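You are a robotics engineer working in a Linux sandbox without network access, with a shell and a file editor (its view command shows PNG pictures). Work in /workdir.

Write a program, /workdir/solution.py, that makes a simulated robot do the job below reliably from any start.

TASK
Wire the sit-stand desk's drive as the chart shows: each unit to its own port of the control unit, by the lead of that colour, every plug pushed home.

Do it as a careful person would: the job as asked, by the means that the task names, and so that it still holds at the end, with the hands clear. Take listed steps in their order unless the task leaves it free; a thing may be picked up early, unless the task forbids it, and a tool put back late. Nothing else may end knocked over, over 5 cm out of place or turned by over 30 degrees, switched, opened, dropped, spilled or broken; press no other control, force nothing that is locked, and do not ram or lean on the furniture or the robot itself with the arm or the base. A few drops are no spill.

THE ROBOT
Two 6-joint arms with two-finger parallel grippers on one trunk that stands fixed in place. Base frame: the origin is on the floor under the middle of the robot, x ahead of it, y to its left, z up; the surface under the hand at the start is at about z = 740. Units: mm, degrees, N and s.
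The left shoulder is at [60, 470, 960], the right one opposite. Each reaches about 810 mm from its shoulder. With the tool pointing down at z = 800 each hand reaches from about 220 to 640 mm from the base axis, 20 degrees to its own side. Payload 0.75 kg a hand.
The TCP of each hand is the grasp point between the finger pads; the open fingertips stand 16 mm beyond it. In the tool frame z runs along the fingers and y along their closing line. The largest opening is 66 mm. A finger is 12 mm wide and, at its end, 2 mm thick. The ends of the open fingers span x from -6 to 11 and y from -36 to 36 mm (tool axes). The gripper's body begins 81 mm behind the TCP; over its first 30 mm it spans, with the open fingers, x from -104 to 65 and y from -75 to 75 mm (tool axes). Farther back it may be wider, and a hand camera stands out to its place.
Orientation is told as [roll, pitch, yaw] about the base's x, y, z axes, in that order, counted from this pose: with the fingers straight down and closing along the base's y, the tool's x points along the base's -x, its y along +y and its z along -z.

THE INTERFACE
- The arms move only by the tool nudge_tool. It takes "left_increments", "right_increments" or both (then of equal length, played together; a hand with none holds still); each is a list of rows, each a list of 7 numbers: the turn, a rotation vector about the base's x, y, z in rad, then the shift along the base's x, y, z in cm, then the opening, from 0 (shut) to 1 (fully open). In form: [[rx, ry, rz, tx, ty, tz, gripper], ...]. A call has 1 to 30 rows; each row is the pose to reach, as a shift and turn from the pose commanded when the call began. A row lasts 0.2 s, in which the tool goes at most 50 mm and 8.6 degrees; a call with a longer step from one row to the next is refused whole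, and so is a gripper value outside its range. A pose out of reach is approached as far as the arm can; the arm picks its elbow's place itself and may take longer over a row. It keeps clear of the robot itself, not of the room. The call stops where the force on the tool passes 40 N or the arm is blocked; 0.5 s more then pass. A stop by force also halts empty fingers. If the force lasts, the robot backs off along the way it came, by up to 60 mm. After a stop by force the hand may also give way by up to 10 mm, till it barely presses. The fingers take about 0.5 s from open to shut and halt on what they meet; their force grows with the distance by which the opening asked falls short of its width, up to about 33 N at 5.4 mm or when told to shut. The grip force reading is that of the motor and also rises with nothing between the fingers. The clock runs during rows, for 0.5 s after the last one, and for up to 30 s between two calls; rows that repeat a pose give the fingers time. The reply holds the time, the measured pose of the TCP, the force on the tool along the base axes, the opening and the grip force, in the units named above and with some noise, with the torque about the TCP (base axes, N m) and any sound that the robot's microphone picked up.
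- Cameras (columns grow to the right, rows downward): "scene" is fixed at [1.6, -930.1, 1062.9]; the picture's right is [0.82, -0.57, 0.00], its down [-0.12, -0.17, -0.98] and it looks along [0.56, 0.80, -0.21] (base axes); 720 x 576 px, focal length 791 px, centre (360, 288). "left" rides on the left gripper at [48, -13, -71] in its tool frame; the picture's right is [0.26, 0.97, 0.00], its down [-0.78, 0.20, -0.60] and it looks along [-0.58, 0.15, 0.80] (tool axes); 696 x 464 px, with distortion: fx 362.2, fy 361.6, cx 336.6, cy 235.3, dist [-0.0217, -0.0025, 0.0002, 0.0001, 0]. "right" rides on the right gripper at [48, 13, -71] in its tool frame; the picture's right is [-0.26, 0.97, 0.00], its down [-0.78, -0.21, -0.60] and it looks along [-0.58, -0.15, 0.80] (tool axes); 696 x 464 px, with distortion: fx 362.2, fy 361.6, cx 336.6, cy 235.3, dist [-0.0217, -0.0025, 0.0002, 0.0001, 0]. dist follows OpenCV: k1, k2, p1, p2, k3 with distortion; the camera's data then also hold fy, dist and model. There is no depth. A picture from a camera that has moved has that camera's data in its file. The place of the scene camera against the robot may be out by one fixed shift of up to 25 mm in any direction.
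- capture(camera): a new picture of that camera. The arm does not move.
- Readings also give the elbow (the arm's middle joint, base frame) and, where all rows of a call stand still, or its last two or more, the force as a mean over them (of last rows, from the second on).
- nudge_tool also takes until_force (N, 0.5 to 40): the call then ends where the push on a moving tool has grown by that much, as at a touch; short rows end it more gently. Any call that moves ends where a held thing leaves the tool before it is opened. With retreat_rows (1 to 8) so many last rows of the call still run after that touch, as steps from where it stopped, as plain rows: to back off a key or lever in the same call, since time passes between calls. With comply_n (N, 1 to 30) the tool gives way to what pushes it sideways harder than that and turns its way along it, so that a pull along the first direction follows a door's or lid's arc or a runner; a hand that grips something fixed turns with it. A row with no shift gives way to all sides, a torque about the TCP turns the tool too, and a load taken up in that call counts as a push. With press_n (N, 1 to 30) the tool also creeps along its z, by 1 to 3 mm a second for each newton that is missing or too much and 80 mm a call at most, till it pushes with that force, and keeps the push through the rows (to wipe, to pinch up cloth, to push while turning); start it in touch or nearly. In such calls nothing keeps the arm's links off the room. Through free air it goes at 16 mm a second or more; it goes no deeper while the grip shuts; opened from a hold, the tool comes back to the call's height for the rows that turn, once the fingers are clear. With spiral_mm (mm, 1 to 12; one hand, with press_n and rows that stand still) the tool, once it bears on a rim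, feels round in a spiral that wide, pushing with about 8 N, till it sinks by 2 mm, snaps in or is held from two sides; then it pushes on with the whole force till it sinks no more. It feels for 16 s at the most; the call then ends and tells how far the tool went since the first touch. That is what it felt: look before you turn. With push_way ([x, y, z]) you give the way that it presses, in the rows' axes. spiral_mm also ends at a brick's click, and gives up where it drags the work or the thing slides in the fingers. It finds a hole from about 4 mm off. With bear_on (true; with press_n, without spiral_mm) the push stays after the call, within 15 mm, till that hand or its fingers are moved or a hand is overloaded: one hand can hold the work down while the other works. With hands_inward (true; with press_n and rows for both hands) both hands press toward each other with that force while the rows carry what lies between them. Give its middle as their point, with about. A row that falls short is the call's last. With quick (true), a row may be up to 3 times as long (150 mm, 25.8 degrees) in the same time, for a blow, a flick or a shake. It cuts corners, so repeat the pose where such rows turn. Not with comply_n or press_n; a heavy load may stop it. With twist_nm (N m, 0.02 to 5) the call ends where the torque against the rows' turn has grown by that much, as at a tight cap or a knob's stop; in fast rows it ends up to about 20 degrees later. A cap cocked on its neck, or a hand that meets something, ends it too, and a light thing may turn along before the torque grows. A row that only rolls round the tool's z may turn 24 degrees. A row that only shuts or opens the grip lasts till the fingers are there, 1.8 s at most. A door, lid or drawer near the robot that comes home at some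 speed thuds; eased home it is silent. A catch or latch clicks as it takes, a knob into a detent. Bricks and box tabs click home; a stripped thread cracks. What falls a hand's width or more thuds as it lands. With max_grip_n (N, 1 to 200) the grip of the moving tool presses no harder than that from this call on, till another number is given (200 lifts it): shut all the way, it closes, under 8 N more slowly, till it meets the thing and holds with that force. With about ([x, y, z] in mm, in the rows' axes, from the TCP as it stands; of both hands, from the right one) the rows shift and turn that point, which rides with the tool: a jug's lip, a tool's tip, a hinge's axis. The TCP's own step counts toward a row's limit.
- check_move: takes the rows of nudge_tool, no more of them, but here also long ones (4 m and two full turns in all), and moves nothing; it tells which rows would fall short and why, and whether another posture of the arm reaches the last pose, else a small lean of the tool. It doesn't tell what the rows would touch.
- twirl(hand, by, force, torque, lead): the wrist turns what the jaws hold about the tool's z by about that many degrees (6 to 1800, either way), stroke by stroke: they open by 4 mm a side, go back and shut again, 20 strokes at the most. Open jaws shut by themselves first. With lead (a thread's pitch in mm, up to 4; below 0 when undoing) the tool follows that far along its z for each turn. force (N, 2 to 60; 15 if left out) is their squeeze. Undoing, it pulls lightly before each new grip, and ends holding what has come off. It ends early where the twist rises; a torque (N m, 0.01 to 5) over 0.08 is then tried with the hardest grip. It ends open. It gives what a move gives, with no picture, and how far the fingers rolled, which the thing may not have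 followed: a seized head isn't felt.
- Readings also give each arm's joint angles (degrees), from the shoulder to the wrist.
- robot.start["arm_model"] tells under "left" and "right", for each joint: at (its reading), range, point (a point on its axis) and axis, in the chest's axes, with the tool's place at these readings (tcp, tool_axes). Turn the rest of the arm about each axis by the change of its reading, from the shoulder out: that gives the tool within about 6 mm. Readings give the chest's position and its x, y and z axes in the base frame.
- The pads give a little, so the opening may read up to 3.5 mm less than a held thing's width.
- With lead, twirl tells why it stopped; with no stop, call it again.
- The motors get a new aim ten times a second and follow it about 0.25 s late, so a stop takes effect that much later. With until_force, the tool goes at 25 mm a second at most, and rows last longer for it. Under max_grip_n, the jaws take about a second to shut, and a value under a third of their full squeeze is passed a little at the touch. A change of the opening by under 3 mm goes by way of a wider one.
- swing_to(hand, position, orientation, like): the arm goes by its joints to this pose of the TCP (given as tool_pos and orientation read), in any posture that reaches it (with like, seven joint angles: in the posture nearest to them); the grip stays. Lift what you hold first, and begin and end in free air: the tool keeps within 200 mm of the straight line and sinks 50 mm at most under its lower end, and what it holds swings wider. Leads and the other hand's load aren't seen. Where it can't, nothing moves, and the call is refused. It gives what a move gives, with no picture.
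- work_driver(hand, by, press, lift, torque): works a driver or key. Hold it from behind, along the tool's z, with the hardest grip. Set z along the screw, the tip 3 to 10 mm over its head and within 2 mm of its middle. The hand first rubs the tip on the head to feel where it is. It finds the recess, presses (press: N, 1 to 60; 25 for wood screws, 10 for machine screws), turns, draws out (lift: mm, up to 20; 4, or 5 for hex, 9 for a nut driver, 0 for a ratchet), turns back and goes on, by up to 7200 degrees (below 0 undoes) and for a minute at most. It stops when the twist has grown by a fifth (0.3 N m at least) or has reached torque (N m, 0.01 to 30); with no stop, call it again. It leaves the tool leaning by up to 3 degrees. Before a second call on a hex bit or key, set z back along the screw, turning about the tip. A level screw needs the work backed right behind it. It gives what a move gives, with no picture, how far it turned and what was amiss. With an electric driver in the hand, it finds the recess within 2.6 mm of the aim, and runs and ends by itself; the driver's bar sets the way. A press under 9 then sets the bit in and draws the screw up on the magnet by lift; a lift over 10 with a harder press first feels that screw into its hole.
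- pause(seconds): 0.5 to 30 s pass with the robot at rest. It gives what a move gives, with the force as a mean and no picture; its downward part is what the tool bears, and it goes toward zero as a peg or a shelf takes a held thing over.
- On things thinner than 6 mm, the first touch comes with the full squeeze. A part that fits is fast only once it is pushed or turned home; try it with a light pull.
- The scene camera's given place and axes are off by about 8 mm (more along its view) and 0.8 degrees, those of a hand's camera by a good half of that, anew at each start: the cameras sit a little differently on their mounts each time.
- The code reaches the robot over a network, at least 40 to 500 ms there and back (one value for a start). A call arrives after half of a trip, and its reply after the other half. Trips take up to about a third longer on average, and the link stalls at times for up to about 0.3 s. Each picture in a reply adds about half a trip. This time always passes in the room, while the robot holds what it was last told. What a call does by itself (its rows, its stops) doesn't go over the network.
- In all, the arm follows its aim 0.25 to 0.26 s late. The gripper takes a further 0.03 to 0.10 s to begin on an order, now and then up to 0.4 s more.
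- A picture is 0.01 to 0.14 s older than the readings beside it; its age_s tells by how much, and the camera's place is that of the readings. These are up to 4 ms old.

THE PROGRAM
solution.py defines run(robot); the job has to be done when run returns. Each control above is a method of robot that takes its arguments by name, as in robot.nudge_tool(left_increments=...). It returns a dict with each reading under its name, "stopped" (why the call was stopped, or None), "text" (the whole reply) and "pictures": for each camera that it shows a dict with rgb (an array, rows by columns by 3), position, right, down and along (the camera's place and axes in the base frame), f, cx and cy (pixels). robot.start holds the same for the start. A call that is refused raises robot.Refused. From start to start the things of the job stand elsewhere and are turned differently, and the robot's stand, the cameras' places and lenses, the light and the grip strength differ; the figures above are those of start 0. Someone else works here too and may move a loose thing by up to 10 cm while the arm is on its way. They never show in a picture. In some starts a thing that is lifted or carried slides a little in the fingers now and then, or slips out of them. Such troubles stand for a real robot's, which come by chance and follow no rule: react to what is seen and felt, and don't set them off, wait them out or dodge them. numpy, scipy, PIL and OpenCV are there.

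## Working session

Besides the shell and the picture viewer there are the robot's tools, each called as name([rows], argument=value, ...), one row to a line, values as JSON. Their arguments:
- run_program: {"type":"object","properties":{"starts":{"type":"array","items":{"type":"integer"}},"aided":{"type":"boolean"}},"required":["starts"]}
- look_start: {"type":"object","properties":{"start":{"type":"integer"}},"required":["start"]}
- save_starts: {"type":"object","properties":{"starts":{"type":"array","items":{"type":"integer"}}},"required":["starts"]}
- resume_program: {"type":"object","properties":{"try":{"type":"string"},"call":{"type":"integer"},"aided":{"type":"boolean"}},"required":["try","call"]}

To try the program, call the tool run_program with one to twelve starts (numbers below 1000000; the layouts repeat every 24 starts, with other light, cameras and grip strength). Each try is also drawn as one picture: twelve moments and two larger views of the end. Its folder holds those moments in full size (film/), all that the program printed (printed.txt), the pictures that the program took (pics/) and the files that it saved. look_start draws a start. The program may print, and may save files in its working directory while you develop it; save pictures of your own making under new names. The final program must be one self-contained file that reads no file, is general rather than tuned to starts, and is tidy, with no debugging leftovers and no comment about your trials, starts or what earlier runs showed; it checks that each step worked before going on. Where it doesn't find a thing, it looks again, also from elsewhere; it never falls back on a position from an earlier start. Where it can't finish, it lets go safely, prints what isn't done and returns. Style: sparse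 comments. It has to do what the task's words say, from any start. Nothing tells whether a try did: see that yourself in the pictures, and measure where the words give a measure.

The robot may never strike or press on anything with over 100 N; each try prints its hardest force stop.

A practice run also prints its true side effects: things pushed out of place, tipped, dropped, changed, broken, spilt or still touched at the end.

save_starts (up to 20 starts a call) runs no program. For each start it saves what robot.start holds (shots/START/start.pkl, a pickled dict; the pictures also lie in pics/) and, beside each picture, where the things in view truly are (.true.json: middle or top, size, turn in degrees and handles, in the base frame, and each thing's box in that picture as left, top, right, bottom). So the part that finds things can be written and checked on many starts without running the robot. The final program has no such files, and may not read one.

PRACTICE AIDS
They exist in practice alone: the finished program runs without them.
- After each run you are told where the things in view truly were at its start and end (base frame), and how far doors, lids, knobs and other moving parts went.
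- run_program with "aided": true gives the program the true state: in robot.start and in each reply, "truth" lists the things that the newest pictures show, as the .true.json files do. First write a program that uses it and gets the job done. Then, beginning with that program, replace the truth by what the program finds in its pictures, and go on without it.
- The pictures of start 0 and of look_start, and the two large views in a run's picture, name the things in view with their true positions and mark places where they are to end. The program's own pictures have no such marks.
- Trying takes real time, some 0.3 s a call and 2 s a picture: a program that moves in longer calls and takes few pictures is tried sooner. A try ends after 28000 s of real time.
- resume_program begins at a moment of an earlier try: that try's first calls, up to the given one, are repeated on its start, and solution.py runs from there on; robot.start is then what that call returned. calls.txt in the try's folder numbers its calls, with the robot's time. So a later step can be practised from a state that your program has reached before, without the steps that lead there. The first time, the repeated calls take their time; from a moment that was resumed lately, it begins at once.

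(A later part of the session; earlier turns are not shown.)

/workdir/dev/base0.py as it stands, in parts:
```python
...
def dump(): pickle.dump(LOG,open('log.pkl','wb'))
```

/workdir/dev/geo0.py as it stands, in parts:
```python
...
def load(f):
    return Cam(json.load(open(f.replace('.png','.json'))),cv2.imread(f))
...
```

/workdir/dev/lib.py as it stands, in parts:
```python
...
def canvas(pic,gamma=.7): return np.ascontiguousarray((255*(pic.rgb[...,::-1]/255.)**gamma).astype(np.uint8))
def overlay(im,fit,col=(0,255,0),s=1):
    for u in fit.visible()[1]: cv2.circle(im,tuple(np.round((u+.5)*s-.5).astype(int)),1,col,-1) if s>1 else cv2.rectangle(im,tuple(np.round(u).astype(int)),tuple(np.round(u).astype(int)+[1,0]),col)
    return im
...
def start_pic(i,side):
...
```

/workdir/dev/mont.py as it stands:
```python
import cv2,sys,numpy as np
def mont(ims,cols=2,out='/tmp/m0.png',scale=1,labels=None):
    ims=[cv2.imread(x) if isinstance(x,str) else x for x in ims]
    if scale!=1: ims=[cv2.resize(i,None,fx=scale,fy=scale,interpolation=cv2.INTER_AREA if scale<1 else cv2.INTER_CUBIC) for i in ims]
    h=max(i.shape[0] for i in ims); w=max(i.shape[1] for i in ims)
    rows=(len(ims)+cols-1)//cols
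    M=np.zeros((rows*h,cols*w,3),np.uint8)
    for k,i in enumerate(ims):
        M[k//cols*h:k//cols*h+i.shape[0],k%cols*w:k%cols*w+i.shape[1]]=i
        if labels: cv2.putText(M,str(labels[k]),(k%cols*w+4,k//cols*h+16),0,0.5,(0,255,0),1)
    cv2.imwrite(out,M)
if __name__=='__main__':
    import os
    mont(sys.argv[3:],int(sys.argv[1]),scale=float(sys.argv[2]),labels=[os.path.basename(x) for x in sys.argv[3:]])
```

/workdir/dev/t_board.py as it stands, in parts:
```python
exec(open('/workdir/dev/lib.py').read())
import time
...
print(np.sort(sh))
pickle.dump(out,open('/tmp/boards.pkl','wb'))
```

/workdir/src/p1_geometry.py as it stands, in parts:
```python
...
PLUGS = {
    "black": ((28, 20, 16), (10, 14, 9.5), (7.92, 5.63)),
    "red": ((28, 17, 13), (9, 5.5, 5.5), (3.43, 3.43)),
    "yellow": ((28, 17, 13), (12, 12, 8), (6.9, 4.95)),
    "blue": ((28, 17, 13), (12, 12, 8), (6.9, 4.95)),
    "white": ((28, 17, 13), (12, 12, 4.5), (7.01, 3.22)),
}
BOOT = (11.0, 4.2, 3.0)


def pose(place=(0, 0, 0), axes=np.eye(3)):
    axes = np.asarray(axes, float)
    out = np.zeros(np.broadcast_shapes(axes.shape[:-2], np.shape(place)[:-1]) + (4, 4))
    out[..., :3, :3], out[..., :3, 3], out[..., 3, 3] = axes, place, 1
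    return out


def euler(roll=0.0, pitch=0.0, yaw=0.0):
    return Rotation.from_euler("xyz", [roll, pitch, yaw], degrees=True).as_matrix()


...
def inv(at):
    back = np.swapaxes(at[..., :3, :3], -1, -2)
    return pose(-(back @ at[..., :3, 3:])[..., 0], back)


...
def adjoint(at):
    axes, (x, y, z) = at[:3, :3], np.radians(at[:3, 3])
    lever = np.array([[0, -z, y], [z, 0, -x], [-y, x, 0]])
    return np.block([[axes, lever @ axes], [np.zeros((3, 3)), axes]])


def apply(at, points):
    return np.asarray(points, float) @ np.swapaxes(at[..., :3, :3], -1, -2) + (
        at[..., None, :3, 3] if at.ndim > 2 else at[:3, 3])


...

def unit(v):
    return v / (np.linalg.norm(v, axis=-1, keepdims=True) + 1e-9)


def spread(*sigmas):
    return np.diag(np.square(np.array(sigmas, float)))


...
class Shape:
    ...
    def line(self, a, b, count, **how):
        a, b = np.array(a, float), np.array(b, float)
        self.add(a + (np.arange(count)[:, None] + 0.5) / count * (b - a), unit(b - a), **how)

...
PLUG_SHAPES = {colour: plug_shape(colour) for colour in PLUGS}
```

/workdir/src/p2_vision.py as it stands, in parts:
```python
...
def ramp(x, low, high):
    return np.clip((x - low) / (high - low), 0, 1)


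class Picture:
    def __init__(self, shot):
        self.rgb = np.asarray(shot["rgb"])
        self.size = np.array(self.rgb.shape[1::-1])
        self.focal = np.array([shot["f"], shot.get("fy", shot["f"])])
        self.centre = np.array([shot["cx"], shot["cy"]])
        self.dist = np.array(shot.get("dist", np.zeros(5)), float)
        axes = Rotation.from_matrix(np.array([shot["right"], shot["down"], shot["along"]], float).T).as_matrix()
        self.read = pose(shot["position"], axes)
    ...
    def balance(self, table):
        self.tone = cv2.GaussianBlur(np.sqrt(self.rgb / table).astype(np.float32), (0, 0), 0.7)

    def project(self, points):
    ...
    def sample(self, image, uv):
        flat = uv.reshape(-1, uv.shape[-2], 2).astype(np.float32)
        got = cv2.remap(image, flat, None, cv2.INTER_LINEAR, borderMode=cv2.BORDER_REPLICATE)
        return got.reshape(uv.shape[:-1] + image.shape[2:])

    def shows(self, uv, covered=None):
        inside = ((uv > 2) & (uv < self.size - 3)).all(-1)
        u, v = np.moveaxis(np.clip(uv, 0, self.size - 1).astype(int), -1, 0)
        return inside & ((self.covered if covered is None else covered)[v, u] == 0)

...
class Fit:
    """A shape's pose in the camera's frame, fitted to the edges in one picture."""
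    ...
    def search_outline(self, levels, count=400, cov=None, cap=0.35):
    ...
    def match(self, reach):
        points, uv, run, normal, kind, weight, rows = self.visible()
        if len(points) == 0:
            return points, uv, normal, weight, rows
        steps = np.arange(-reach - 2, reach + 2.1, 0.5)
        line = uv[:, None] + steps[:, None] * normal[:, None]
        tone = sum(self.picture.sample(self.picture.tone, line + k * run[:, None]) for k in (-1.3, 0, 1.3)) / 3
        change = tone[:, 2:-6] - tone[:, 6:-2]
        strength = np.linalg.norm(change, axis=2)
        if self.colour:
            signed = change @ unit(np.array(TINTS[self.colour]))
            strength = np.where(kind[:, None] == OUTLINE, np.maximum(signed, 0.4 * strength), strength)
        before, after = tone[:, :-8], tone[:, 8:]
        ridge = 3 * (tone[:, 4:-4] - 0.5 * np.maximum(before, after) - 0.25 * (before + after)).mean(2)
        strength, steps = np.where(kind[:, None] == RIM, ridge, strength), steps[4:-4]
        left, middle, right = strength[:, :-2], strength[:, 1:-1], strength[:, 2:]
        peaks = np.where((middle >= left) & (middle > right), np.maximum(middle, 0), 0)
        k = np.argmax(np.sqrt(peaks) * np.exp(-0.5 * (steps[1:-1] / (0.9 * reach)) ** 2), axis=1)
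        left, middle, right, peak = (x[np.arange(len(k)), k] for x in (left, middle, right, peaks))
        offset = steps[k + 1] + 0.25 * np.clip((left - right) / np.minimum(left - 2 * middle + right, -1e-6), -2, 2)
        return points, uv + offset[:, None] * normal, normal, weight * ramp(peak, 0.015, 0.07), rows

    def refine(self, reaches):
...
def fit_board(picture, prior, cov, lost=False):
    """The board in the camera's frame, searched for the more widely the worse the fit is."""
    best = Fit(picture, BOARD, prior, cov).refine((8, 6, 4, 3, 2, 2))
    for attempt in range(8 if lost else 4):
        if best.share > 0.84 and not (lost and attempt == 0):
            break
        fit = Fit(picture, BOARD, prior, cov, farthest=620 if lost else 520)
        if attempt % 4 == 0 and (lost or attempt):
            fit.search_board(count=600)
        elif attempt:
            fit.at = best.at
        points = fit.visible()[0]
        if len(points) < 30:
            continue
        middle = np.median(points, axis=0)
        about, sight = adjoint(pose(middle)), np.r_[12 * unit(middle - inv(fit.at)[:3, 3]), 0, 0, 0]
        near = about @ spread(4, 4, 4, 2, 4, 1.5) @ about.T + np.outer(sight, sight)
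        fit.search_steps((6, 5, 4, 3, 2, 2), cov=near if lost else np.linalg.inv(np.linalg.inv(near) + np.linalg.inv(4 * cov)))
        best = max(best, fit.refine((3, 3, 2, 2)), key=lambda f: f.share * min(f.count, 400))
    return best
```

View /tmp/m0.png

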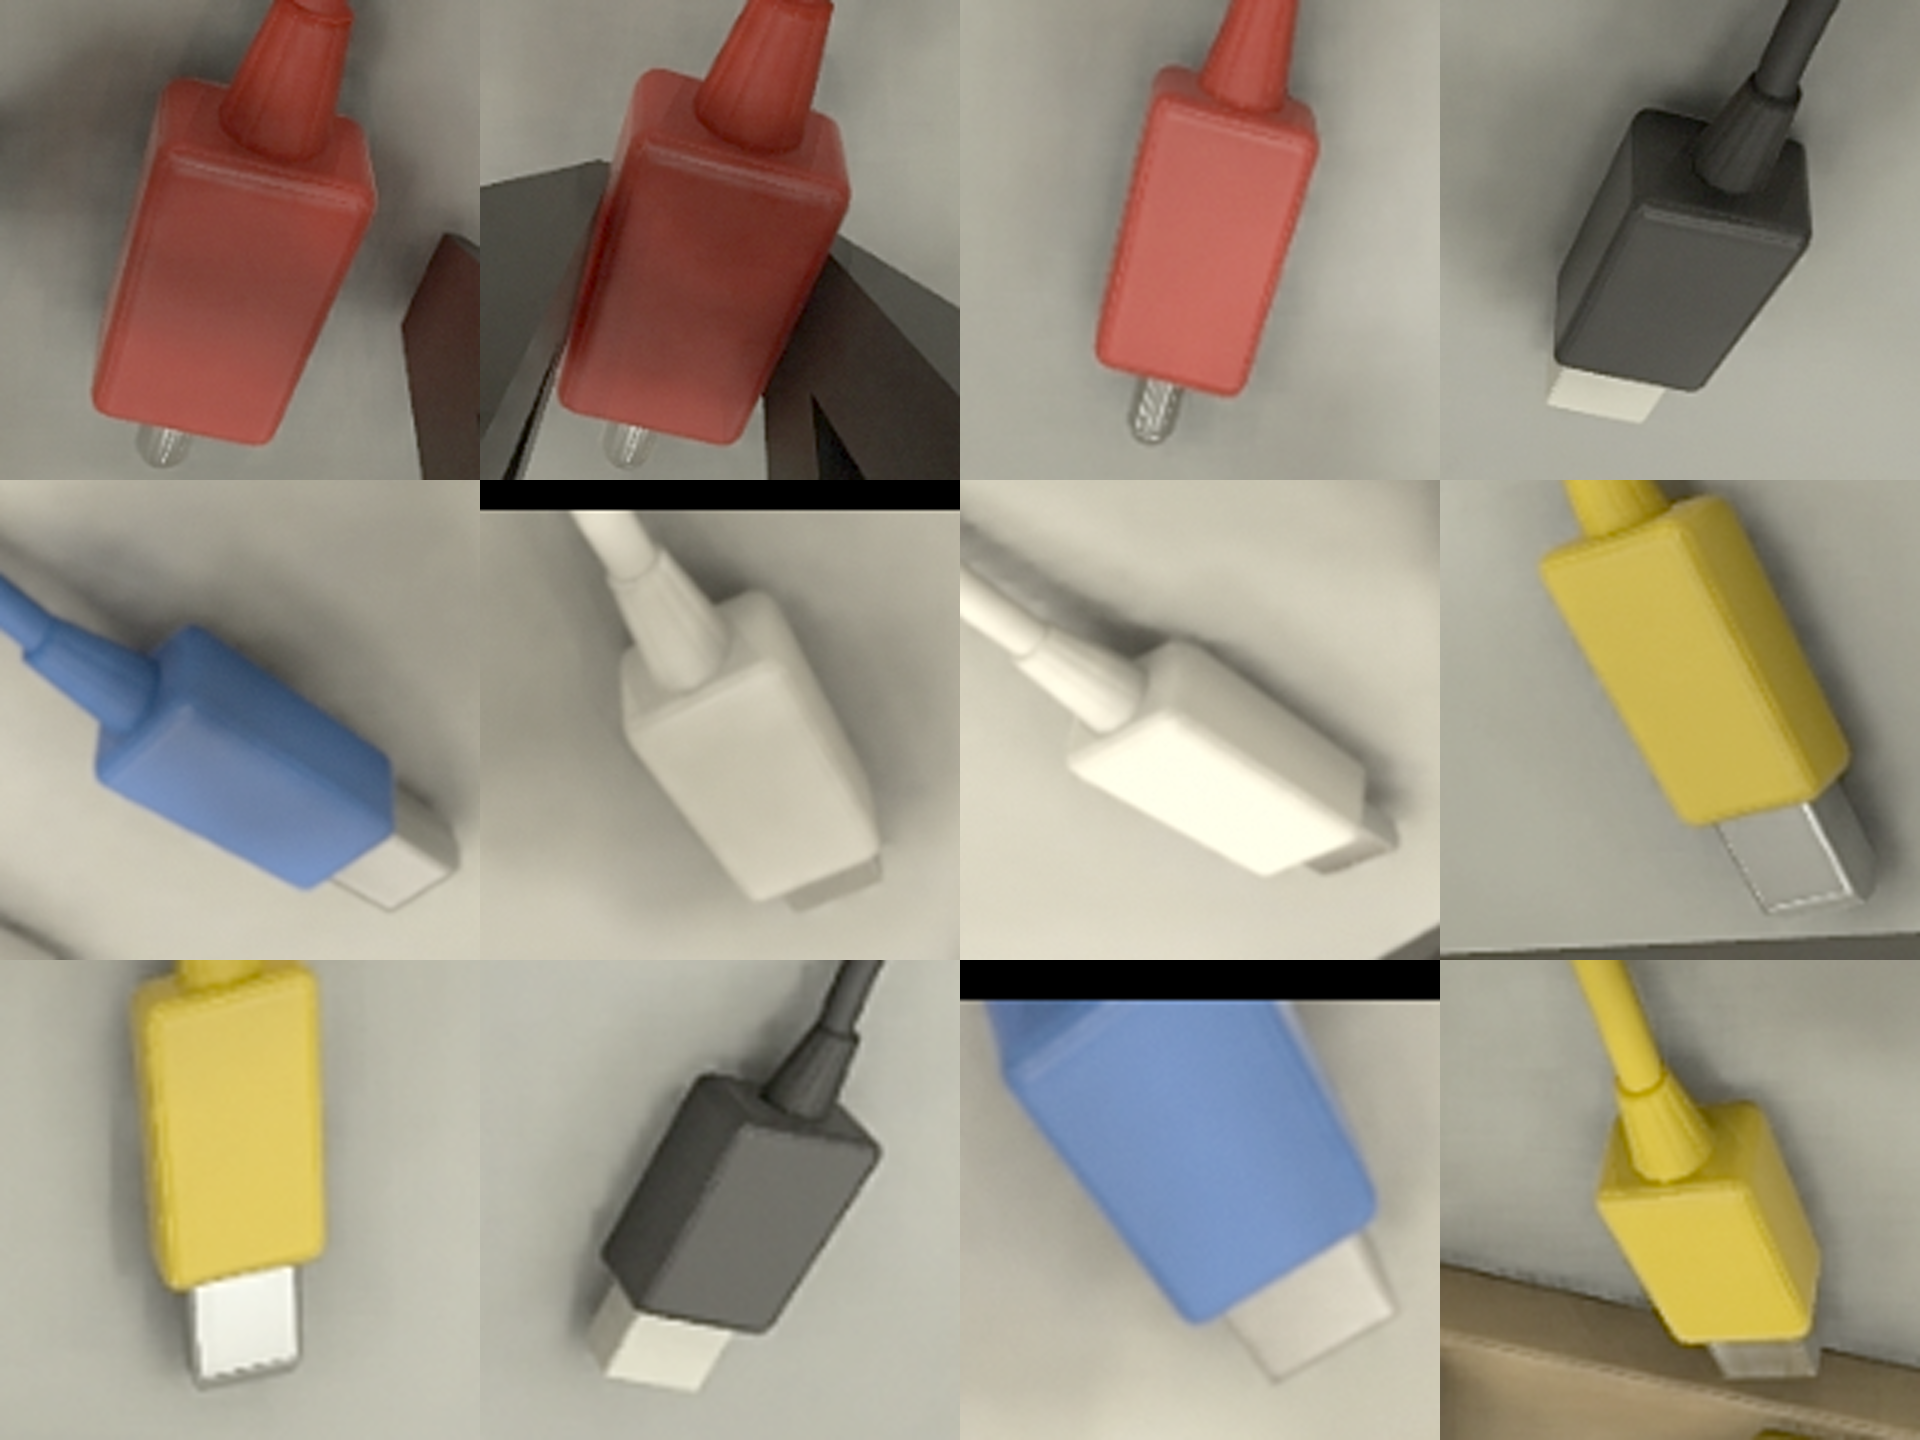

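```bash
cd /workdir; cat > /tmp/r.py <<'E'
exec(open('/workdir/dev/lib.py').read())
boards=pickle.load(open('/tmp/boards.pkl','rb'))
def flat(pic,image,z=9):
    xs,ys=np.arange(-330,0.),np.arange(-600,600.)
    P=np.stack(np.broadcast_arrays(xs[:,None],ys[None],z),-1)
    seen=apply(inv(pic.camera),P); uv=pic.project(seen)
    ok=pic.shows(uv)&(seen[...,2]>30)
    return pic.sample(image,uv),ok
ims=[]
for i,side in [(0,'right'),(1,'right'),(2,'right'),(4,'right'),(5,'right'),(8,'right'),(9,'right'),(11,'right'),(12,'right'),(15,'right'),(19,'right'),(22,'right')]:
    st,pic,ff=start_pic(i,side); pic.camera=inv(boards[i,side][0])
    rgb,ok=flat(pic,pic.rgb); 
    table=np.median(rgb[180:][ok[180:]],0); pic.balance(table)
    tone,ok=flat(pic,pic.tone)
    g=tone.mean(2); u=np.clip(g*150,0,255).astype(np.uint8); u[~ok]=150
    bg=cv2.medianBlur(u,61)/150.
    d=g/bg-1
    im=np.clip(128+d*700,0,255).astype(np.uint8); im[~ok]=0
    ims.append(np.hstack([rgb[:,100:600,::-1]*ok[:,100:600,None],np.repeat(im[:,100:600,None],3,2)]).astype(np.uint8))
mont(ims,2,scale=.9)
E
python3 /tmp/r.py
```

```text
(no output)
```

View /tmp/m0.png

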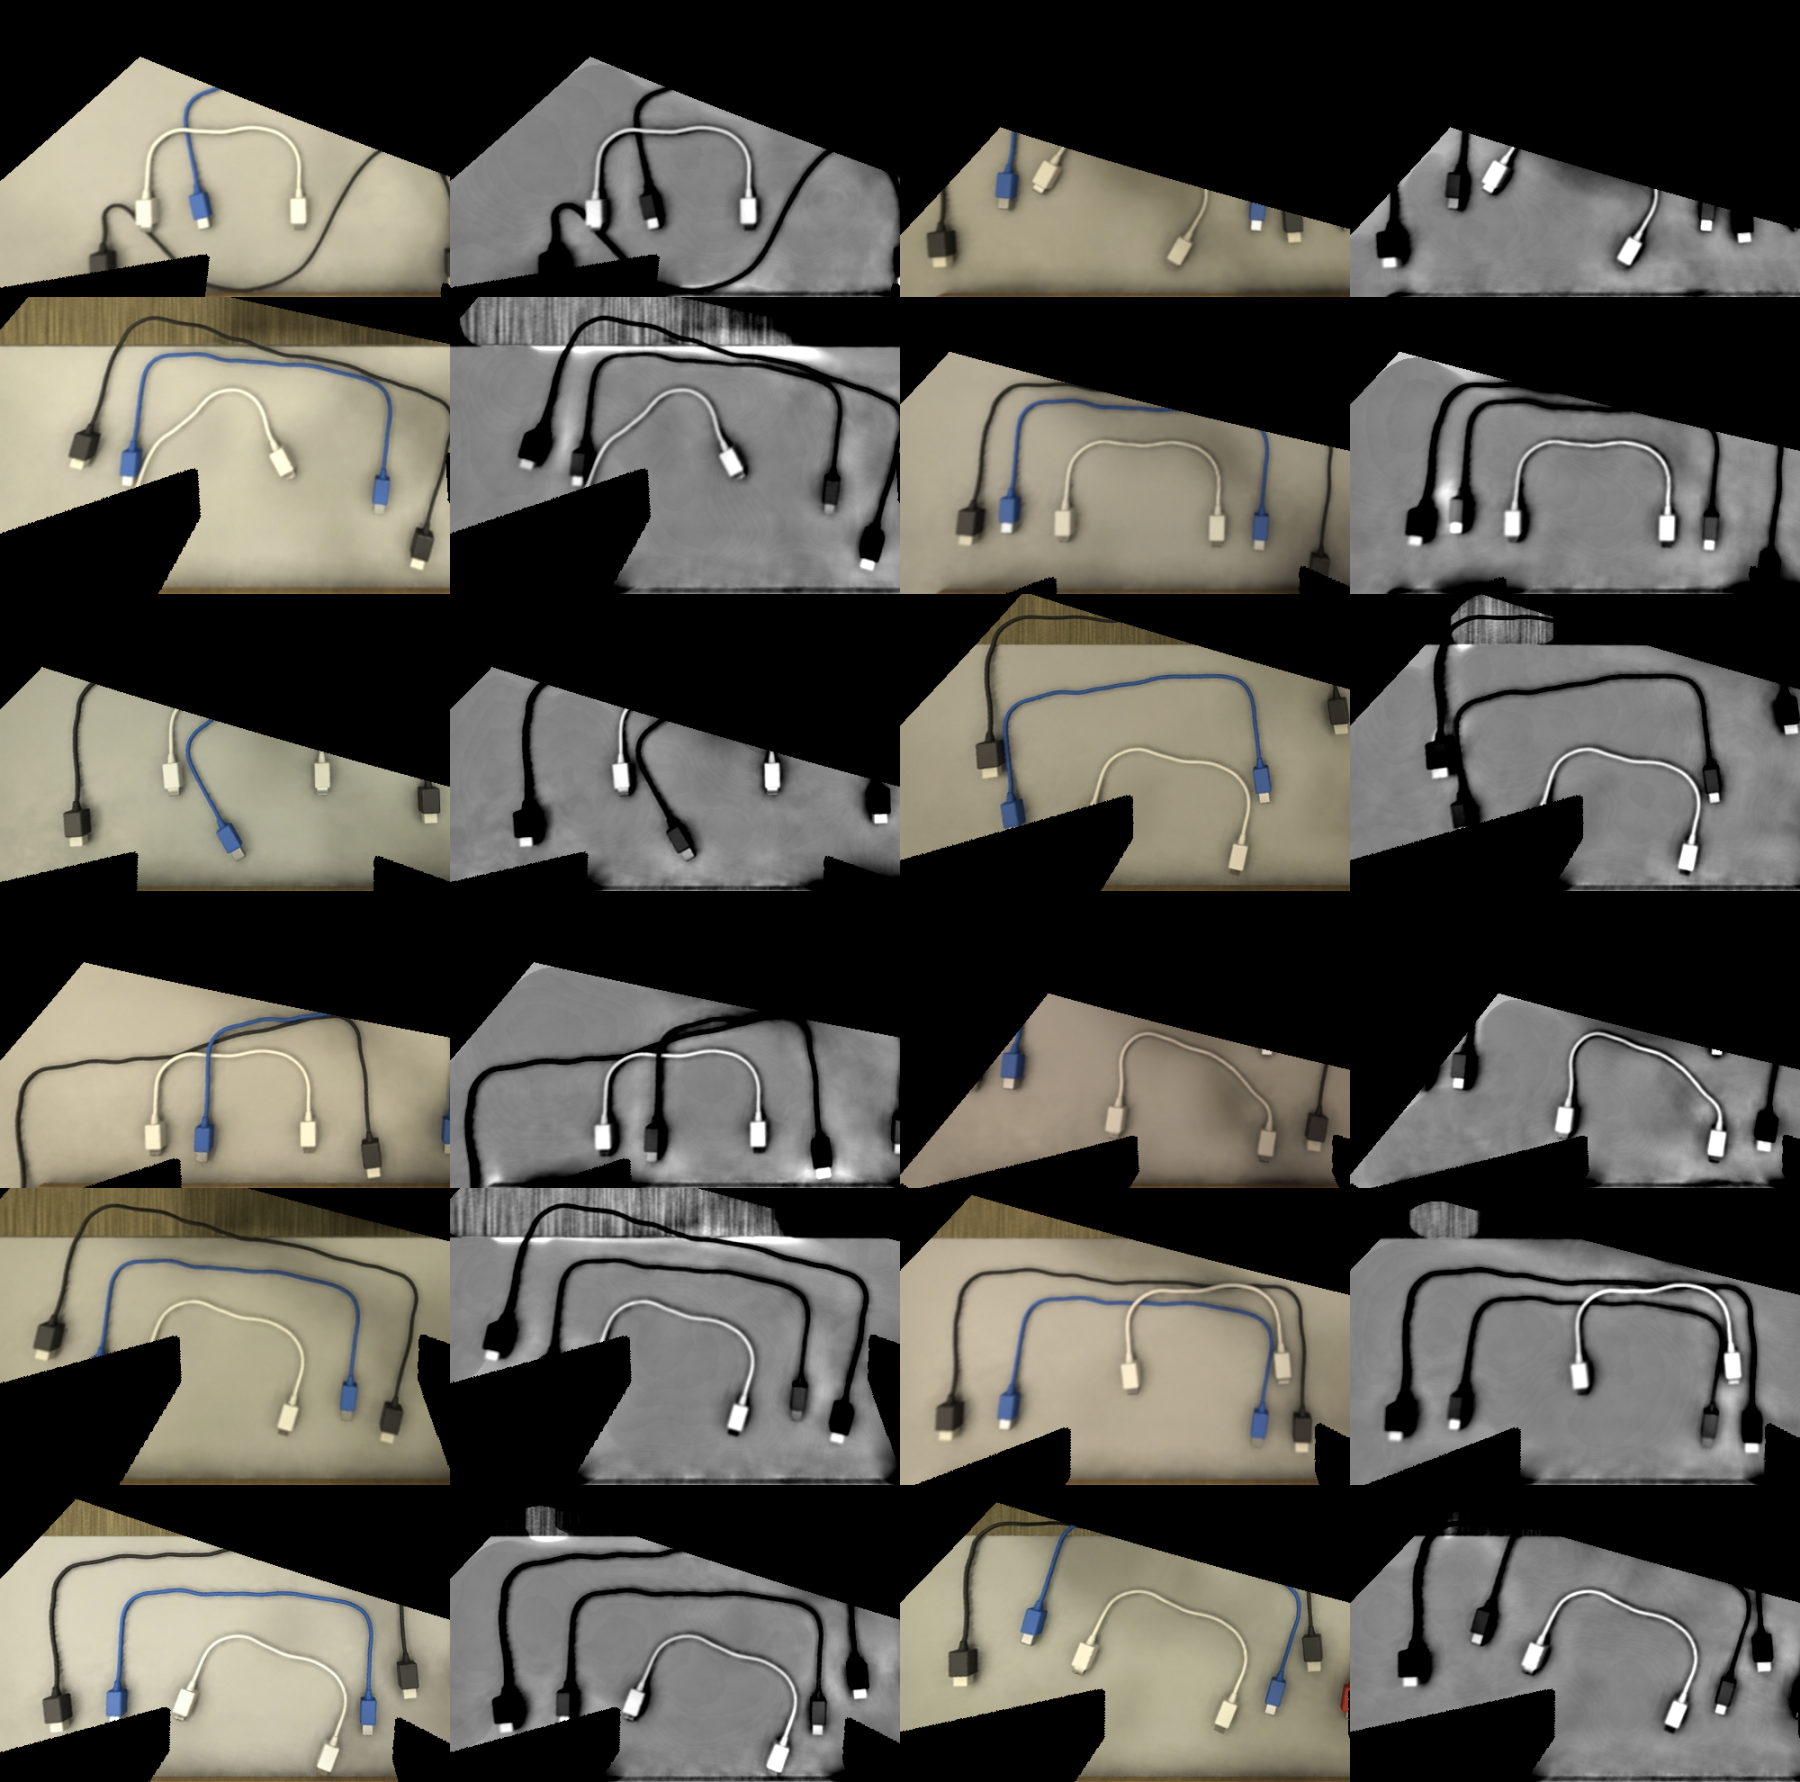

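```bash
cd /workdir; cat >> src/p2_vision.py <<'E'


class Plan:
    """The table in front of the board as seen from above, one cell a millimetre."""

    ORIGIN, SHAPE = np.array([-300, -620]), (298, 1240)

    def __init__(self, picture):
        self.picture = picture
        cells = np.moveaxis(np.indices(self.SHAPE), 0, -1) + self.ORIGIN
        seen = apply(inv(picture.camera), np.dstack([cells, np.full(self.SHAPE, 8.0)]))
        uv = picture.project(seen)
        self.seen = picture.shows(uv) & (seen[..., 2] > 30) & (np.linalg.norm(seen, axis=2) < 470)
        bare = self.seen & (cells[..., 0] > -260) & (np.abs(cells[..., 1]) < 520)
        if bare.sum() > 500:
            picture.balance(np.percentile(picture.sample(picture.rgb, uv)[bare], 60, axis=0))
        tone = picture.sample(picture.tone, uv)
        grey = np.where(self.seen, np.clip(150 * tone.mean(2), 0, 255), 150).astype(np.uint8)
        self.tone = tone / np.clip(cv2.medianBlur(grey, 61) / 150, 0.72, 1.2)[..., None]
E
cat > /tmp/r.py <<'E'
exec(open('/workdir/dev/lib.py').read())
boards=pickle.load(open('/tmp/boards.pkl','rb'))
from sklearn import x
E
cat > /tmp/r.py <<'E'
exec(open('/workdir/dev/lib.py').read())
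boards=pickle.load(open('/tmp/boards.pkl','rb'))
pts=[]
for i in range(24):
  for side in ('left','right'):
    st,pic,ff=start_pic(i,side); pic.camera=inv(boards[i,side][0])
    pl=Plan(pic); m=pl.seen.copy(); m[:40]=0; m[:,:120]=0; m[:,-120:]=0
    t=pl.tone[m]; pts.append(t)
T=np.vstack(pts)
def hist(a,b,ra,rb):
    H=np.histogram2d(b,a,500,[rb,ra])[0][::-1]; im=cv2.applyColorMap(np.clip(np.log1p(H)*40,0,255).astype(np.uint8),cv2.COLORMAP_INFERNO)
    for v in np.arange(np.ceil(ra[0]*5)/5,ra[1],.2): x=int((v-ra[0])/(ra[1]-ra[0])*500); cv2.line(im,(x,0),(x,500),(80,80,80)); cv2.putText(im,'%.1f'%v,(x,495),0,.35,(255,255,255))
    for v in np.arange(np.ceil(rb[0]*5)/5,rb[1],.2): y=500-int((v-rb[0])/(rb[1]-rb[0])*500); cv2.line(im,(0,y),(500,y),(80,80,80)); cv2.putText(im,'%.1f'%v,(0,y),0,.35,(255,255,255))
    return im
g=T.mean(1); r,gr,b=(T/g[:,None]).T
mont([hist(r-gr,gr-b,(-.5,.9),(-.5,1.)),hist(np.hypot(r-gr,gr-b),g,(0,1.),(0.2,1.4))],2)
E
python3 /tmp/r.py
```

```text
(no output)
```

View /tmp/m0.png

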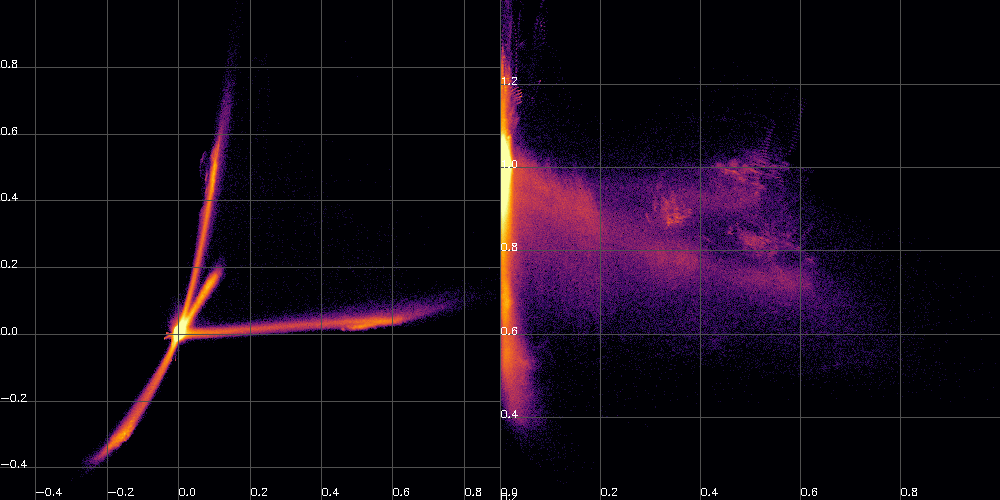

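```bash
cd /workdir; python3 - <<'E'
s=open('src/p2_vision.py').read()
i=s.index('\n\nclass Plan:')
s=s[:i]
s=s.replace('''class Picture:''','''def hues(tone):
    """How well each pixel matches each lead's colour, from 0 to 1."""
    grey = tone.mean(-1) + 1e-3
    a, b = (tone[..., 0] - tone[..., 1]) / grey, (tone[..., 1] - tone[..., 2]) / grey
    plain = 1 - ramp(np.hypot(a, b), 0.1, 0.2)
    return {
        "red": ramp(a - b, 0.12, 0.32),
        "yellow": ramp(b - 1.5 * a, 0.1, 0.25),
        "blue": ramp(-b, 0.08, 0.2),
        "black": plain * (1 - ramp(grey, 0.66, 0.8)),
        "white": plain * ramp(grey, 1.02, 1.08),
    }


class Picture:''')
s+='''

def lying(colour, x, y, yaw):
    return pose((x, y, PLUGS[colour][0][2] / 2), euler(yaw=yaw))


def fit_plug(picture, colour, prior, cov, levels=(6, 4, 3, 2), covered=None):
    """A plug in the camera's frame. Its cov counts from the middle of its body."""
    about = adjoint(pose(MIDDLE))
    fit = Fit(picture, PLUG_SHAPES[colour], prior, about @ cov @ about.T, colour, covered)
    return fit.search_outline(levels, count=250).refine((3, 2, 2))


class Plan:
    """The table in front of the board as seen from above, one cell a millimetre."""

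    ORIGIN, SHAPE = np.array([-300, -640]), (298, 1280)

    def __init__(self, picture):
        self.picture = picture
        cells = np.moveaxis(np.indices(self.SHAPE), 0, -1) + self.ORIGIN
        seen = apply(inv(picture.camera), np.dstack([cells, np.full(self.SHAPE, 8.0)]))
        uv = picture.project(seen)
        self.seen = picture.shows(uv) & (seen[..., 2] > 30) & (np.linalg.norm(seen, axis=2) < 470)
        bare = self.seen & (cells[..., 0] > -260) & (np.abs(cells[..., 1]) < 520)
        if bare.sum() > 500:
            picture.balance(np.percentile(picture.sample(picture.rgb, uv)[bare], 60, axis=0))
        tone = picture.sample(picture.tone, uv)
        grey = np.where(self.seen, np.clip(150 * tone.mean(2), 0, 255), 150).astype(np.uint8)
        tone /= np.clip(cv2.medianBlur(grey, 61) / 150, 0.72, 1.2)[..., None]
        self.hues = {colour: (match * self.seen).astype(np.float32) for colour, match in hues(tone).items()}

    def guesses(self, colour):
        """Likely places of plugs: thick spots of that colour, with the best fitting heading."""
        match = self.hues[colour]
        thick = cv2.distanceTransform((cv2.medianBlur(match, 3) > 0.5).astype(np.uint8), cv2.DIST_L2, 5)
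        votes = np.pad((2 * match - 1) * self.seen, 60).astype(np.float32)
        half = PLUGS[colour][0][1] / 2
        x, y = np.mgrid[-42:43, -42:43]
        for _ in range(10):
            i, j = np.unravel_index(np.argmax(thick), thick.shape)
            if thick[i, j] < 5:
                return
            cv2.circle(thick, (int(j), int(i)), 17, 0, -1)
            found = []
            for yaw in range(-180, 180, 12):
                c, s = np.cos(np.radians(yaw)), np.sin(np.radians(yaw))
                along, across = c * x + s * y, np.abs(c * y - s * x)
                body = (np.abs(along) < 14) & (across < half)
                tail = (along < -14) & (along > -38) & (across < 2.5)
                ring = (along > -36) & (along < 26) & (across < half + 8) & ~body & ~((along < 0) & (across < 6))
                model = body / body.sum() + 0.4 * tail / tail.sum() - ring / ring.sum()
                rating = cv2.matchTemplate(votes[i + 6:i + 115, j + 6:j + 115], model.astype(np.float32), cv2.TM_CCORR)
                di, dj = np.unravel_index(np.argmax(rating), rating.shape)
                place = self.ORIGIN + (i + di - 12, j + dj - 12) - MIDDLE[0] * np.array([c, s])
                found.append((rating[di, dj] + 0.08 * c, *place, yaw))
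            rating, *where = max(found)
            if rating > 1.0:
                yield rating, lying(colour, *where)

    def plugs(self, colour):
        picture, found = self.picture, []
        for rating, guess in self.guesses(colour):
            fit = fit_plug(picture, colour, inv(picture.camera) @ guess, spread(3, 3, 1, 3, 3, 7))
            at = picture.camera @ fit.at
            if fit.count > 40 and all(np.linalg.norm(middle(at) - middle(other)) > 12 for other, *_ in found):
                found.append((at, fit, rating))
        return found
'''
s=s.replace('''        middle = np.median(points, axis=0)
        about, sight = adjoint(pose(middle)), np.r_[12 * unit(middle - inv(fit.at)[:3, 3]), 0, 0, 0]''','''        centre = np.median(points, axis=0)
        about, sight = adjoint(pose(centre)), np.r_[12 * unit(centre - inv(fit.at)[:3, 3]), 0, 0, 0]''')
open('src/p2_vision.py','w').write(s)
s=open('src/p1_geometry.py').read()
s=s.replace("BOOT = (11.0, 4.2, 3.0)\n","BOOT = (11.0, 4.2, 3.0)\nMIDDLE = np.array([-14.0, 0.0, 0.0])\n")
s=s.replace("def unit(v):",'''def middle(plug):
    return apply(plug, MIDDLE)


def unit(v):''')
open('src/p1_geometry.py','w').write(s)
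E
sed -i 's/left, middle, right/left, mid, right/g; s/(middle >= left) \& (middle > right), np.maximum(middle, 0)/(mid >= left) \& (mid > right), np.maximum(mid, 0)/; s/left - 2 \* middle + right/left - 2 * mid + right/' src/p2_vision.py; grep -n "middle\|mid\b" src/p2_vision.py
cat > dev/t_plug.py <<'E'
exec(open('/workdir/dev/lib.py').read())
import time
boards=pickle.load(open('/tmp/boards.pkl','rb'))
ims=[];out=[]
for i in range(24):
  for side in ('left','right'):
    st,pic,ff=start_pic(i,side); pic.camera=inv(boards[i,side][0]); t=time.time()
    pl=Plan(pic); im=canvas(pic); txt=[]
    for c in PLUGS:
        for at,f,rating in pl.plugs(c):
            overlay(im,f,(0,255,0) if f.share>.6 else (255,0,255)); u=pic.project(apply(f.at,[[20,0,0]]))[0]
            cv2.putText(im,'%s%.1f %.2f'%(c[0:3],rating,f.share),tuple(u.astype(int)+[-30,12]),0,.5,(255,255,0),1)
            out.append((i,side,c,at,f.share,rating,f.count))
    ims.append(im[:300])
print(time.time()-t)
pickle.dump(out,open('/tmp/plugs.pkl','wb'))
for k in range(3): mont(ims[16*k:16*k+16],3,f'/tmp/m{k}.png')
E
python3 dev/t_plug.py
```

```text
177:        left, mid, right = strength[:, :-2], strength[:, 1:-1], strength[:, 2:]
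178:        peaks = np.where((mid >= left) & (mid > right), np.maximum(mid, 0), 0)
180:        left, mid, right, peak = (x[np.arange(len(k)), k] for x in (left, mid, right, peaks))
181:        offset = steps[k + 1] + 0.25 * np.clip((left - right) / np.minimum(left - 2 * mid + right, -1e-6), -2, 2)
258:    """A plug in the camera's frame. Its cov counts from the middle of its body."""
316:            if fit.count > 40 and all(np.linalg.norm(middle(at) - middle(other)) > 12 for other, *_ in found):
1.2189905643463135
```

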